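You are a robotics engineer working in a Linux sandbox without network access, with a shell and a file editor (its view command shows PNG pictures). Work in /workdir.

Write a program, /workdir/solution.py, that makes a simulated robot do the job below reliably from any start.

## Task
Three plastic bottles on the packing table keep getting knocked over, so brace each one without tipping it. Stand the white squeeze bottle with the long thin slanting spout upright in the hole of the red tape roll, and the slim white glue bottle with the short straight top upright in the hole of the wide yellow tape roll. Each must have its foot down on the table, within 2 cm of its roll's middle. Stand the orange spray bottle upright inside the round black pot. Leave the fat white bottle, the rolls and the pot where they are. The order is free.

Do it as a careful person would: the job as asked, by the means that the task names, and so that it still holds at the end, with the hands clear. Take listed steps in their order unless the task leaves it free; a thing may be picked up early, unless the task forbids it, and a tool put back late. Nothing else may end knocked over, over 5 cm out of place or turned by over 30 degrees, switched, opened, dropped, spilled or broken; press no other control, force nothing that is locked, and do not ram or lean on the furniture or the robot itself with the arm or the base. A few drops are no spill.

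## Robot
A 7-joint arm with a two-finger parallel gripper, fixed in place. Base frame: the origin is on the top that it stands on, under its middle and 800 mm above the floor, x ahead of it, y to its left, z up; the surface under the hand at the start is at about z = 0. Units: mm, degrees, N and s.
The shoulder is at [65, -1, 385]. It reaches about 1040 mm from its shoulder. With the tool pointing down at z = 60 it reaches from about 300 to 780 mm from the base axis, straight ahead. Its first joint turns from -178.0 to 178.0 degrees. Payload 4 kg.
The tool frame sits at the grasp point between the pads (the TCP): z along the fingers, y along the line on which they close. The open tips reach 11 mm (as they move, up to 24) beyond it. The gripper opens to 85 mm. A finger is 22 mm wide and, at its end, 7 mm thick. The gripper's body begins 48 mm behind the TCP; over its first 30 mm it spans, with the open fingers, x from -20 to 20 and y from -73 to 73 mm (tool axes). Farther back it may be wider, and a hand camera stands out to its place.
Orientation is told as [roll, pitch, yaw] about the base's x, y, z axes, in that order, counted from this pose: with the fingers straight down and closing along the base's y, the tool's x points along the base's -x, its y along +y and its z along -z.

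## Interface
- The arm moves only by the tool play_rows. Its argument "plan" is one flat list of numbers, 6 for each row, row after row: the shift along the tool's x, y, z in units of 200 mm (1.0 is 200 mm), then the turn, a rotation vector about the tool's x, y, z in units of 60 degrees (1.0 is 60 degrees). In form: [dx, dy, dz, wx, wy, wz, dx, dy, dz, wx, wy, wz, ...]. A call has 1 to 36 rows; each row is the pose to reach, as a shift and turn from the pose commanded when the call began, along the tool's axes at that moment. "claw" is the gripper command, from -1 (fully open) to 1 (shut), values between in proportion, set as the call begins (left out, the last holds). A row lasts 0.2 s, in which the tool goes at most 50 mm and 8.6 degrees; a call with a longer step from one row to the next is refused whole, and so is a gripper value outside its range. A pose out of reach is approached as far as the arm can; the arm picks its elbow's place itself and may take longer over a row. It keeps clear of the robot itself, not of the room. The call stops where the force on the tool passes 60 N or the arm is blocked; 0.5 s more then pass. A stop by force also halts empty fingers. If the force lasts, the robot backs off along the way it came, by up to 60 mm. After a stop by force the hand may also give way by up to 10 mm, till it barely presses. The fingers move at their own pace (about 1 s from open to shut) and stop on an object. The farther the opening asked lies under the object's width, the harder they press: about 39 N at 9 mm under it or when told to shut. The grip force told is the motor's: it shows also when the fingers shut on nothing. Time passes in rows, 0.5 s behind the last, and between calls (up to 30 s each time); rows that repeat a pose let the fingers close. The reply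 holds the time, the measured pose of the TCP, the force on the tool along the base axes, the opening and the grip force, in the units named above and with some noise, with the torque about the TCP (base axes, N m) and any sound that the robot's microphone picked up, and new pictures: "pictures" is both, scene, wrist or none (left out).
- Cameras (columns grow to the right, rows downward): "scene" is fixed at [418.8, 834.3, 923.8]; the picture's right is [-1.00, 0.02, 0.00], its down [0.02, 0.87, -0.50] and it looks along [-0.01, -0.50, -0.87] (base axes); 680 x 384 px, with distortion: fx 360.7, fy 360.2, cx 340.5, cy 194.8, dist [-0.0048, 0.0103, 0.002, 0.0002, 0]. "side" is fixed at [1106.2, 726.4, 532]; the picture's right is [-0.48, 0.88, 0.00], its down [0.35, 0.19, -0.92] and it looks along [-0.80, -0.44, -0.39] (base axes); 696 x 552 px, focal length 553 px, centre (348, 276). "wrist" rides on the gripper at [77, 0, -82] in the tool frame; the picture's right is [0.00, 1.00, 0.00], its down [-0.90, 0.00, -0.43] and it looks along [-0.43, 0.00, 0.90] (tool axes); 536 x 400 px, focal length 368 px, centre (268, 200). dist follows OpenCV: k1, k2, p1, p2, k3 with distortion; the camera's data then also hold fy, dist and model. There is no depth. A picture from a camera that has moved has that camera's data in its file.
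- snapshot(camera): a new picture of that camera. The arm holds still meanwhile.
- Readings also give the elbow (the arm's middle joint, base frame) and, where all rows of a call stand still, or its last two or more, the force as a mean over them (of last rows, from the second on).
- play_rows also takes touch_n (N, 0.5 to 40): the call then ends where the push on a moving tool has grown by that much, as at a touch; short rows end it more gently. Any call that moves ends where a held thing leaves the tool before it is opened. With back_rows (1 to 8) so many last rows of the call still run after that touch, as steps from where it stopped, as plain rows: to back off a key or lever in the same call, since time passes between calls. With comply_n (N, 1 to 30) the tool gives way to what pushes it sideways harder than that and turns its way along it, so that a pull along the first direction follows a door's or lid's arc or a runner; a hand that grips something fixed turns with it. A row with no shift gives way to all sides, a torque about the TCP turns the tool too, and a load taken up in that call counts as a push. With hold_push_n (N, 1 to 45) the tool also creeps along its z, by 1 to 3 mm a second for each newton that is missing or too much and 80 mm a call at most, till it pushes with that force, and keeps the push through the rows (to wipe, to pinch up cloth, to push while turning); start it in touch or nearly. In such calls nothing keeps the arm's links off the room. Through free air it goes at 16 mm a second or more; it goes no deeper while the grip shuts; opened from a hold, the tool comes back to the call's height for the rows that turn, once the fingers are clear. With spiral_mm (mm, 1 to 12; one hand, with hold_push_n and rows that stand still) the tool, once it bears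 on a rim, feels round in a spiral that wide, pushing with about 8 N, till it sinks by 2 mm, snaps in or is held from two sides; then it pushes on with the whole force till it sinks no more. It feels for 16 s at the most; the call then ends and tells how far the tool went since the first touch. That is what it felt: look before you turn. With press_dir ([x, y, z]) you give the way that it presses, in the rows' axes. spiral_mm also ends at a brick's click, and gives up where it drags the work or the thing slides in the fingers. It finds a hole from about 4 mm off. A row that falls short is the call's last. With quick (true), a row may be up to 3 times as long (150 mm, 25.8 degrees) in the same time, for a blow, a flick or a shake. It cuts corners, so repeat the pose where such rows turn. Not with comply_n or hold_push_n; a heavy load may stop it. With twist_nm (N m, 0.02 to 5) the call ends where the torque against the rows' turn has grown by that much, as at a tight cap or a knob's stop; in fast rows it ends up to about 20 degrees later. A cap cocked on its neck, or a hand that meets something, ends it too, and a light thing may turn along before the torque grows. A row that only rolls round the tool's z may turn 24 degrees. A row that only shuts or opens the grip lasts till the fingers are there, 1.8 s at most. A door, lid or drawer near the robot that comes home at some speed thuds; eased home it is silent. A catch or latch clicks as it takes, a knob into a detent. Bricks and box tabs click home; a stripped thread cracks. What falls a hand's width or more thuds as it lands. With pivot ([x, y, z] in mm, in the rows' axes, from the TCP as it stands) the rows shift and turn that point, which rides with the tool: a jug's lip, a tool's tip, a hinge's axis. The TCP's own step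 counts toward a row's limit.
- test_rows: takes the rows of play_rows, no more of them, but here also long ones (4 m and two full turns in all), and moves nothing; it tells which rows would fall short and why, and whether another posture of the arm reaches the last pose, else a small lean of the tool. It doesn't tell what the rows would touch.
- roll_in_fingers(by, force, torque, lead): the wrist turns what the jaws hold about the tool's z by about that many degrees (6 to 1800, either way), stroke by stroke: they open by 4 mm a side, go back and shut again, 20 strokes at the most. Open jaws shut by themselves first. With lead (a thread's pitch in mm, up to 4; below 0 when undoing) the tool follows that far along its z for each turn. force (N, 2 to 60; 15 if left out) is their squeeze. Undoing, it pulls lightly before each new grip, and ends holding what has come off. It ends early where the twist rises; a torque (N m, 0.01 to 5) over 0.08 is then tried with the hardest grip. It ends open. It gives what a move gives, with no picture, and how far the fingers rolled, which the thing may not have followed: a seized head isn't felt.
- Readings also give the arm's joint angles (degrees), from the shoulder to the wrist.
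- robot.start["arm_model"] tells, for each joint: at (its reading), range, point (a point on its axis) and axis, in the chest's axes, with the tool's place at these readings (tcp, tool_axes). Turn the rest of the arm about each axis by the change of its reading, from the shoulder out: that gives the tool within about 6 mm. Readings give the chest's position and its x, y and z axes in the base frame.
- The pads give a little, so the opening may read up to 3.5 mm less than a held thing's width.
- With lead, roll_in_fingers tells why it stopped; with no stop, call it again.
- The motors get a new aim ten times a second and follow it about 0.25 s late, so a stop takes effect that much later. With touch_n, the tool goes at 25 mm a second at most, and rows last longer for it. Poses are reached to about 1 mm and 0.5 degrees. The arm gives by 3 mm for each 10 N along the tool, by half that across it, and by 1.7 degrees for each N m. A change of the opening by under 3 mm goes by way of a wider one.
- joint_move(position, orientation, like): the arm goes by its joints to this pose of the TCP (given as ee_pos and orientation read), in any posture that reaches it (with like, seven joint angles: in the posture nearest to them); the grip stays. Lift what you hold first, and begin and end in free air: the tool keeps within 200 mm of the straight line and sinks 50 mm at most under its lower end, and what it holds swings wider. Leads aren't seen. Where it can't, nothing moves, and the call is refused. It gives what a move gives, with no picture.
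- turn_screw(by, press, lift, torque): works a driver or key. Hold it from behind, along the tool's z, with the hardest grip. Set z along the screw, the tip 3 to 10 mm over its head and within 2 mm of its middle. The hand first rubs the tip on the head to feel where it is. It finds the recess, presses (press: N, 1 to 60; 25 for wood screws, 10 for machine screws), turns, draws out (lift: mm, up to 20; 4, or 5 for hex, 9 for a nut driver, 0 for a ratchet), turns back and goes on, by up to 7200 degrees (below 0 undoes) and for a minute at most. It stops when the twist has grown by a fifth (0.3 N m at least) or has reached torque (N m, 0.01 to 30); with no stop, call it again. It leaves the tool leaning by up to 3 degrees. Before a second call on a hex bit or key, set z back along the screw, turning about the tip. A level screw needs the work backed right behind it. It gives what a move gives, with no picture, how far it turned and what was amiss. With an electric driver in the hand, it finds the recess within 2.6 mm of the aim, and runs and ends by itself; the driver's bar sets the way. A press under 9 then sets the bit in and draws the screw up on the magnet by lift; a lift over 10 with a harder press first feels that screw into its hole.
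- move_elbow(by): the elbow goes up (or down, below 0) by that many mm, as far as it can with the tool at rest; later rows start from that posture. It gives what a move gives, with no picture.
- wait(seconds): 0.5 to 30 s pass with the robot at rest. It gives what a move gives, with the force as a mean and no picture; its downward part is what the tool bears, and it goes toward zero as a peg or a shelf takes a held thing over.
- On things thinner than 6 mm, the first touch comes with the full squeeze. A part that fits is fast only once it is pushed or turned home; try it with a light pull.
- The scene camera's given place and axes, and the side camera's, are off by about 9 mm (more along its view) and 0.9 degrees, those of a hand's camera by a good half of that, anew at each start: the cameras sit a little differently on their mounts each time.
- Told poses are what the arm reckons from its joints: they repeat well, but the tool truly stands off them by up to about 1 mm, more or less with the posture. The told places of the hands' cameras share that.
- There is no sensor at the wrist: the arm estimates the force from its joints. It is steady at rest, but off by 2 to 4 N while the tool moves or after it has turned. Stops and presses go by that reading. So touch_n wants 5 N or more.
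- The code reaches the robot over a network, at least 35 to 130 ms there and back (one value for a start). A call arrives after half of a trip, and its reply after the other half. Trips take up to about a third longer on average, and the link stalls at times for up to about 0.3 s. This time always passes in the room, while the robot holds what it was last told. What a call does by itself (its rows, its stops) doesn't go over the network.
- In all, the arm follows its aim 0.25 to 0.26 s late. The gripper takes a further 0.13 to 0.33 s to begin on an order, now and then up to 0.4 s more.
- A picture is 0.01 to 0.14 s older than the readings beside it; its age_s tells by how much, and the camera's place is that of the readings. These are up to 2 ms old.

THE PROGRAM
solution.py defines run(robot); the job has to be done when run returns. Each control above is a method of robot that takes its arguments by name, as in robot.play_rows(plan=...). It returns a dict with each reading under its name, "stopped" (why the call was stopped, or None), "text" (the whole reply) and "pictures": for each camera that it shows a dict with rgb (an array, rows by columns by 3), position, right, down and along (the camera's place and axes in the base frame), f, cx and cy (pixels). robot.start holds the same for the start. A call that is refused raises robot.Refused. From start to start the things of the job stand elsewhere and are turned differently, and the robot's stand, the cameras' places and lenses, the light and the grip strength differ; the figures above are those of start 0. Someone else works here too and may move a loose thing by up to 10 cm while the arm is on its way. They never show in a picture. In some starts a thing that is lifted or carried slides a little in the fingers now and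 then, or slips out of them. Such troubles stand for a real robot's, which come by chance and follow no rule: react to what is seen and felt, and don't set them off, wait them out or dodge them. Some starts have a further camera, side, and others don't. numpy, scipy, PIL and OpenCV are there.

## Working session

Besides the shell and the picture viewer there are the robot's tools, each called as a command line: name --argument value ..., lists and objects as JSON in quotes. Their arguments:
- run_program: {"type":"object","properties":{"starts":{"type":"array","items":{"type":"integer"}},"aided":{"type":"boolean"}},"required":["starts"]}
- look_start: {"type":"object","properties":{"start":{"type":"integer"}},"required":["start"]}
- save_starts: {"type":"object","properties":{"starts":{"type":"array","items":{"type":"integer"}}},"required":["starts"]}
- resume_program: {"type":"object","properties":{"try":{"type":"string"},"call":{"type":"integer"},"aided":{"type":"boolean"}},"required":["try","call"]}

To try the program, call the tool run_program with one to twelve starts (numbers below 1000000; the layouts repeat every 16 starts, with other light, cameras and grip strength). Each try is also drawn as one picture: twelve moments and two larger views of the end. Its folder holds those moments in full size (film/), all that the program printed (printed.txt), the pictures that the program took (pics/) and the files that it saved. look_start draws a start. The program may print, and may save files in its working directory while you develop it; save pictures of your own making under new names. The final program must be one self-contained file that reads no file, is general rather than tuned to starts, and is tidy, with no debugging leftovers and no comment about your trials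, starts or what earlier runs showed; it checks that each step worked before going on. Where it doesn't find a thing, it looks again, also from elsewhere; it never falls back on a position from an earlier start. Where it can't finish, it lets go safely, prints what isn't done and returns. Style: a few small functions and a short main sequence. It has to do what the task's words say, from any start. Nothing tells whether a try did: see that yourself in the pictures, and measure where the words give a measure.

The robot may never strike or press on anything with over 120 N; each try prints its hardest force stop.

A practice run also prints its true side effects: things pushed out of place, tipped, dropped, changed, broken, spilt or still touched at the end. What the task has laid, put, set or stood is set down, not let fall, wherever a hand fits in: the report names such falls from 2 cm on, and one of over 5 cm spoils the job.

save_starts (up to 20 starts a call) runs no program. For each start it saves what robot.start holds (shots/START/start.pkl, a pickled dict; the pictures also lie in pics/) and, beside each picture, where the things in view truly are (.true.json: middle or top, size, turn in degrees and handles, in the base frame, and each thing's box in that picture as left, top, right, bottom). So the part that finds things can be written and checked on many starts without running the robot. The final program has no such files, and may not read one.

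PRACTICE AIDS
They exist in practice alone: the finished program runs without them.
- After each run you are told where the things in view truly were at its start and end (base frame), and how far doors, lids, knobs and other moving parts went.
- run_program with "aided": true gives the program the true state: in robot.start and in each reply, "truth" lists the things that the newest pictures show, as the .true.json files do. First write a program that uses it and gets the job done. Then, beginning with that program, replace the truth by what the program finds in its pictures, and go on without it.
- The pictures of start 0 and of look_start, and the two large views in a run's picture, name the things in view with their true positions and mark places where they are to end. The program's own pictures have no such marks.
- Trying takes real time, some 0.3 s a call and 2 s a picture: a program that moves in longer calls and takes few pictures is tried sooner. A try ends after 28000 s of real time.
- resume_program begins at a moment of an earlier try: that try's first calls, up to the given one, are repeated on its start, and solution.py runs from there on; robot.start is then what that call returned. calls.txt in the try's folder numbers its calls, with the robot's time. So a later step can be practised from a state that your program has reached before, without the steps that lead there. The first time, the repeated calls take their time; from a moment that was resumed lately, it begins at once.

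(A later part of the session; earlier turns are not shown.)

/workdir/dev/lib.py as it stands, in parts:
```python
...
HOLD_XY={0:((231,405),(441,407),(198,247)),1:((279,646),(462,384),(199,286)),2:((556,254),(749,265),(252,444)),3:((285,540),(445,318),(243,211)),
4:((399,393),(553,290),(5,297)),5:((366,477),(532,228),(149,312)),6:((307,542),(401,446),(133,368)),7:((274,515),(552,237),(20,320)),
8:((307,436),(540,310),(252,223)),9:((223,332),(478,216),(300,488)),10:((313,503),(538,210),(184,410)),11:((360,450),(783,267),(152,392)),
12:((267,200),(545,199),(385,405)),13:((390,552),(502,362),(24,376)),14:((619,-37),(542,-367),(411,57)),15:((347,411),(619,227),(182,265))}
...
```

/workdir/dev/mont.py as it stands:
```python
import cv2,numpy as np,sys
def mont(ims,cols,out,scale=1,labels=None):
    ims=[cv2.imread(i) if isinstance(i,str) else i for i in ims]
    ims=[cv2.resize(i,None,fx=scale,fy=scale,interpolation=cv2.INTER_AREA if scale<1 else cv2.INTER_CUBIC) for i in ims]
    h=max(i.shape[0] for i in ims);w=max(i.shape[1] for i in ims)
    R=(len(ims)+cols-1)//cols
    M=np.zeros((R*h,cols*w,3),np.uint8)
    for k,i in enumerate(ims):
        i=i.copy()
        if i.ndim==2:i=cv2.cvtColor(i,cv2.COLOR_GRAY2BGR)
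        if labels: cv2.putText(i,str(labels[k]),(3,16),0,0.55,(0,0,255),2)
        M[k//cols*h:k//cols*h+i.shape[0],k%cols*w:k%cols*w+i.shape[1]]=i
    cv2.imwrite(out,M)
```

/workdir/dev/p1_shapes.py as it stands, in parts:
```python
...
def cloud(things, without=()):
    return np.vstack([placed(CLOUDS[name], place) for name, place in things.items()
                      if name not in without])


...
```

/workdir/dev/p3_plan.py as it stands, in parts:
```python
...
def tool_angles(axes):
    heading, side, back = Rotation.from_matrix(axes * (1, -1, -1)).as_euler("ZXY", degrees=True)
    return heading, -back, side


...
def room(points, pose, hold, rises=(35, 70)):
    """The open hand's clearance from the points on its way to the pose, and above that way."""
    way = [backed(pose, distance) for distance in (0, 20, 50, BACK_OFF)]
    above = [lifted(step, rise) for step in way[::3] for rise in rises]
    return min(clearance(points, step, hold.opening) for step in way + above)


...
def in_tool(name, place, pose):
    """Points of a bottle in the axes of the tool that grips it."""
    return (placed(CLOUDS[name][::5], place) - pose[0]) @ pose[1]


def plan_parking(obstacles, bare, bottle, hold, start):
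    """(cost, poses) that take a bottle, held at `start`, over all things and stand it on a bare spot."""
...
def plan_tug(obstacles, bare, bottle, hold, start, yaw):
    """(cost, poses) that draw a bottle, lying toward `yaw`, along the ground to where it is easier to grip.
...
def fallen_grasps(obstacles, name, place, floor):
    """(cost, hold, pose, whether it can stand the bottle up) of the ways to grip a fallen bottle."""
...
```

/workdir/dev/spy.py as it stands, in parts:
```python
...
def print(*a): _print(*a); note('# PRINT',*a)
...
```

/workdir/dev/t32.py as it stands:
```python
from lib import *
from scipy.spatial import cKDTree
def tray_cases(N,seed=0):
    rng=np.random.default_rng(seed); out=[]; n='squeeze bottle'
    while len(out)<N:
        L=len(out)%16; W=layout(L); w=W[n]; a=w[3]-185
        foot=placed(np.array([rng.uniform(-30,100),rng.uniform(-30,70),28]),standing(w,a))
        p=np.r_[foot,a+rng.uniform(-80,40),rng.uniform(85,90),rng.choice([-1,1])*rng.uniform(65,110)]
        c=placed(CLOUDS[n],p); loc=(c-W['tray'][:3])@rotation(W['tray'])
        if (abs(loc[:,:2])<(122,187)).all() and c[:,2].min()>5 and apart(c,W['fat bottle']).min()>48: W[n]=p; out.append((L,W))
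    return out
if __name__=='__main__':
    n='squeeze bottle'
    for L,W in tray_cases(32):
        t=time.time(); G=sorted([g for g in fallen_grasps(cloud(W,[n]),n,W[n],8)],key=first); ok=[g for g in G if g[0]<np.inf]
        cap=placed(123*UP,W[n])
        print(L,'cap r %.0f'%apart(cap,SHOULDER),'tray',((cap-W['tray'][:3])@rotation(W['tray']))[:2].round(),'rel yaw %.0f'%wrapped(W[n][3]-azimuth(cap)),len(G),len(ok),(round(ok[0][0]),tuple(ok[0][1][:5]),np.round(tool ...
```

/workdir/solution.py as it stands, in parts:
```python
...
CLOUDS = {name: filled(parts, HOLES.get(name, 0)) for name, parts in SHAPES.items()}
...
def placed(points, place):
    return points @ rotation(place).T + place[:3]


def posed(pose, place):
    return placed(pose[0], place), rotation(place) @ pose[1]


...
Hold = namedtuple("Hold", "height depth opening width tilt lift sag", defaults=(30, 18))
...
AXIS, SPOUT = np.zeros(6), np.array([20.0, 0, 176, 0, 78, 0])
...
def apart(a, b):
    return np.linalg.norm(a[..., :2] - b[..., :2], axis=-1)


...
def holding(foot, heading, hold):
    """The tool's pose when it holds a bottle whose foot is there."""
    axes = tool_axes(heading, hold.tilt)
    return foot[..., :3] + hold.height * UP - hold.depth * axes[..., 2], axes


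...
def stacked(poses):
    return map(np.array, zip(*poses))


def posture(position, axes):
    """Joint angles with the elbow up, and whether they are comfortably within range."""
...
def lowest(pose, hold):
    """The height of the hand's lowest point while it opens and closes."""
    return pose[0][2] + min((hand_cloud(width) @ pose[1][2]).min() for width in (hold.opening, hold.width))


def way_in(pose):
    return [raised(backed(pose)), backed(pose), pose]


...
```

View /tmp/a.png

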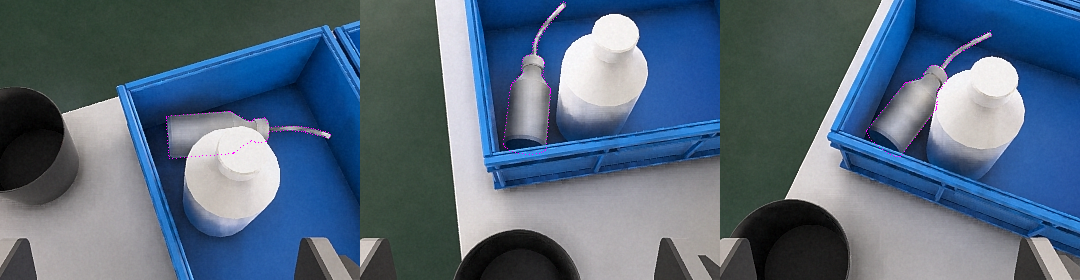

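```bash
cd /workdir/dev; export OMP_NUM_THREADS=1 OPENBLAS_NUM_THREADS=1; cat t36.py | head -30; cat > t53.py <<'E'
from lib import *
W,bare=pickle.load(open('case505.pkl','rb')); n='squeeze bottle'; O=cloud(W,[n]); p=W[n]
G=sorted(fallen_grasps(O,n,p,8),key=first); print(len(G))
for c,h,pose,firm in G[:12]:
    t=plan_tug(O,bare,in_tool(n,p,pose),h,pose,p[3])[0]; s=plan_parking(O,bare,in_tool(n,p,pose),h,pose)[0] if firm else None
    print(round(c),tuple(h[:5]),np.r_[pose[0],tool_angles(pose[1])].round(),firm,round(room(O,pose,h),1),t,s)
E
python t53.py
```

```text
from t32 import *
def solve(T,n,steps=3):
    o=[]
    for _ in range(steps):
        p=T.things[n]
        try: h,way=plan_righting(T.things,T.bare(n),n,T.ground(middle(p))[2])
        except Impasse: return o+['NONE']
        R=way[-1][1]@way[0][1].T
        if (R@rotation(p))[2,2]>.99: return o+['stand%d/%d z%d'%(h.height,h.tilt,max(q[0][2] for q in way))]
        a=np.degrees(np.arctan2(R[1,0],R[0,0])); T.things[n]=np.r_[way[-1][0]+R@(p[:3]-way[0][0]),p[3]+a,p[4:]]
        o.append('tug%d %s %d'%(h.height,(way[-1][0]-way[0][0])[:2].round().astype(int),round(a)))
    return o+['LOOP']
if __name__=='__main__':
  if sys.argv[1]=='a':
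    for run,n,upto in [('016_start%d'%k,'squeeze bottle',None) for k in(48,50,51,60)]+[('017_start48','squeeze bottle',110),('017_start60','squeeze bottle',105),('011_start17','squeeze bottle',135),('013_start44','spray bottle',150),('013_start46','spray bottle',236),('013_start35','spray bottle',348),('013_start35','spray bottle',188),('017_start67','spray bottle',None),('017_start65','spray bottle',102)]:
        T=final_state('../runs/'+run,upto); t=time.time(); f='/tmp/%s%s.npy'%(run,upto)
        if os.path.exists(f): T.things[n]=np.load(f)
        if 't17' in run: T.things[n]=np.array([564,869,36,303,88,110.])
        print(run,solve(T,n),'%.0fs'%(time.time()-t),flush=True)
  else:
    n='squeeze bottle'; SETS={k%16:k for k in (100,101,102,110,16,17,18,19,23,27,28)}
    for L,W in tray_cases(32):
        if L in SETS: T,C=testset(SETS[L]); T.things[n]=W[n]; print(L,*solve(T,n),end=' | ',flush=True)
0
```

```bash
cd /workdir/dev; md5sum ../solution.py; export OMP_NUM_THREADS=1 OPENBLAS_NUM_THREADS=1; cat > t54.py <<'E'
from lib import *
W,bare=pickle.load(open('case505.pkl','rb')); n='squeeze bottle'; O=cloud(W,[n]); p=W[n]; O=O[apart(O,p)<500]
for size in (14,10,24,5),(36,10,24,5),(44,10,24,5),(25,16,16,5),(44,16,16,5):
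    out=[]
    for tilt,side in product(range(15,166,7),range(0,360,5)):
        h=Hold(*size,tilt); pose=posed(posed(holding(np.zeros(3),side,h),SPOUT),p)
        if pose[1][2,2]>-.3: continue
        u=lowest(pose,h)-8
        if u>0: out.append((round(room(O,pose,h),1),round(u,1),bool(posture(*stacked(way_in(pose)))[1].all()),round(room(placed(CLOUDS[n],p),pose,h,()),1),tilt,side,np.round(tool_angles(pose[1])).tolist()))
    out.sort(reverse=True); print(size,len(out),str([o for o in out if o[2] and o[3]>.5][:3]).replace('np.float64',''))
print(placed(np.array([[20,0,176],[68,0,185.]]),p))
E
python t54.py
```

```text
d4e1201df93a254e5d5f383f875628e3  ../solution.py
(14, 10, 24, 5) 609 [((0.0), (31.7), True, (8.5), 85, 145, [-6.0, 56.0, 20.0]), ((0.0), (31.1), True, (8.5), 78, 145, [-6.0, 49.0, 20.0]), ((0.0), (31.0), True, (8.3), 57, 145, [-6.0, 28.0, 20.0])]
(36, 10, 24, 5) 609 [((0.0), (49.7), True, (8.6), 85, 145, [-6.0, 56.0, 20.0]), ((0.0), (49.6), True, (8.6), 78, 140, [-11.0, 47.0, 18.0]), ((0.0), (49.4), True, (8.7), 85, 150, [-2.0, 57.0, 22.0])]
(44, 10, 24, 5) 609 [((0.0), (56.2), True, (8.7), 85, 145, [-6.0, 56.0, 20.0]), ((0.0), (56.1), True, (8.7), 78, 140, [-11.0, 47.0, 18.0]), ((0.0), (55.9), True, (8.7), 85, 150, [-2.0, 57.0, 22.0])]
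(25, 16, 16, 5) 609 [((0.0), (46.5), True, (4.7), 43, 155, [3.0, 17.0, 25.0]), ((0.0), (46.2), True, (4.9), 36, 165, [13.0, 15.0, 29.0]), ((0.0), (46.2), True, (4.6), 50, 150, [-2.0, 22.0, 22.0])]
(44, 16, 16, 5) 609 [((0.1), (59.1), True, (4.1), 43, 220, [78.0, 57.0, 32.0]), ((0.0), (62.0), True, (4.8), 43, 155, [3.0, 17.0, 25.0]), ((0.0), (61.8), True, (5.0), 36, 165, [13.0, 15.0, 29.0])]
[[606.7 670.9  51. ]
 [628.  653.   91.2]]
```

```bash
cd /workdir/dev; export OMP_NUM_THREADS=1 OPENBLAS_NUM_THREADS=1; cat > t55.py <<'E'
from lib import *
R={496:((250,397,157),(440,410),(206,243,159)),497:((262,633,34),(463,383),(207,284,172)),499:((265,547,-12),(446,320),(253,204,139)),
500:((375,391,5),(552,290),(-5,299,-7)),501:((349,469,24),(529,232),(159,307,137)),503:((287,498,133),(552,237),(26,315,161)),
506:((293,504,-5),(537,211),(179,417,-62)),507:((341,450,-6),(782,266),(146,398,-58)),508:((251,210,-36),(545,199),(383,395,78)),
509:((371,543,21),(502,361),(30,371,150)),510:((625,-57,108),(541,-368),(415,52,135))}
f=lambda p,o: np.array(p[:2])+o*np.array([np.cos(np.radians(p[2])),np.sin(np.radians(p[2]))])
for k,(w,g,s) in R.items(): print(k,*['%.1f'%apart(p,np.array(h)) for p,h in zip((f(w,20),np.array(g),f(s,8.5)),HOLD_XY[k%16])])
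film=lambda k:sorted(glob.glob('../runs/031_start%d/film/*.png'%k))
fs=[film(k)[-1] for k in R]+[film(505)[-1]]+film(510)[6:10]; print([x.split('start')[1] for x in fs[-4:]])
ims=[cv2.resize(cv2.imread(x),(360,204)) for x in fs]
cv2.imwrite('/tmp/ends.png',np.vstack([np.hstack(ims[i:i+4]) for i in range(0,16,4)]))
E
python t55.py; cmp ../solution.py ../runs/031_start510/solution.py && echo same file as tried
```

```text
496 0.6 3.2 1.0
497 1.9 1.4 0.9
499 2.9 2.2 3.9
500 4.1 1.0 1.8
501 1.3 5.0 3.9
503 2.5 0.0 3.0
506 0.7 1.4 1.1
507 2.3 1.4 1.9
508 1.8 0.0 1.7
509 1.9 1.0 1.6
510 1.0 1.4 2.3
['510/film/06_402s.png', '510/film/07_532s.png', '510/film/08_727s.png', '510/film/09_966s.png']
same file as tried
```

View /tmp/ends.png

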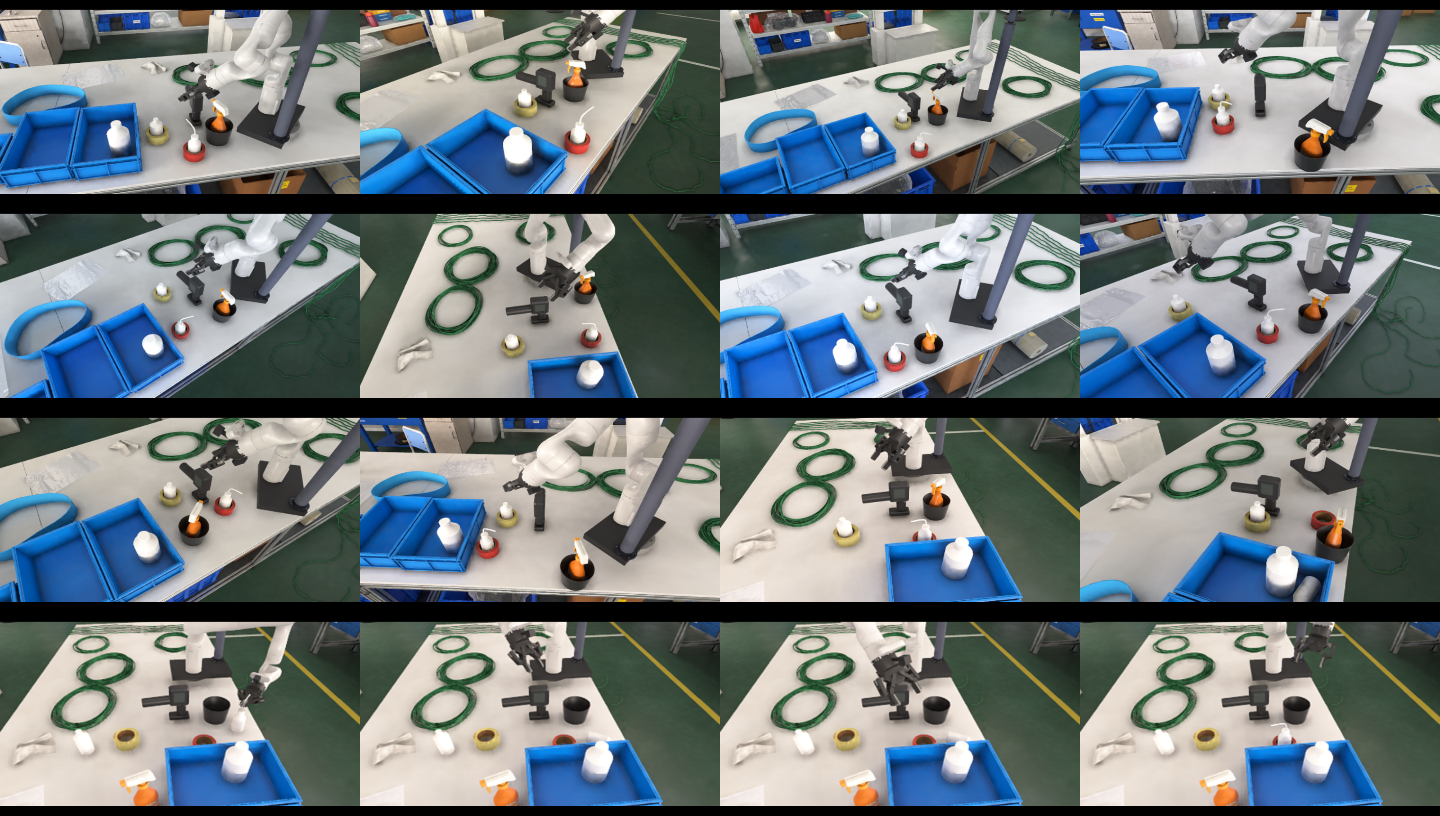

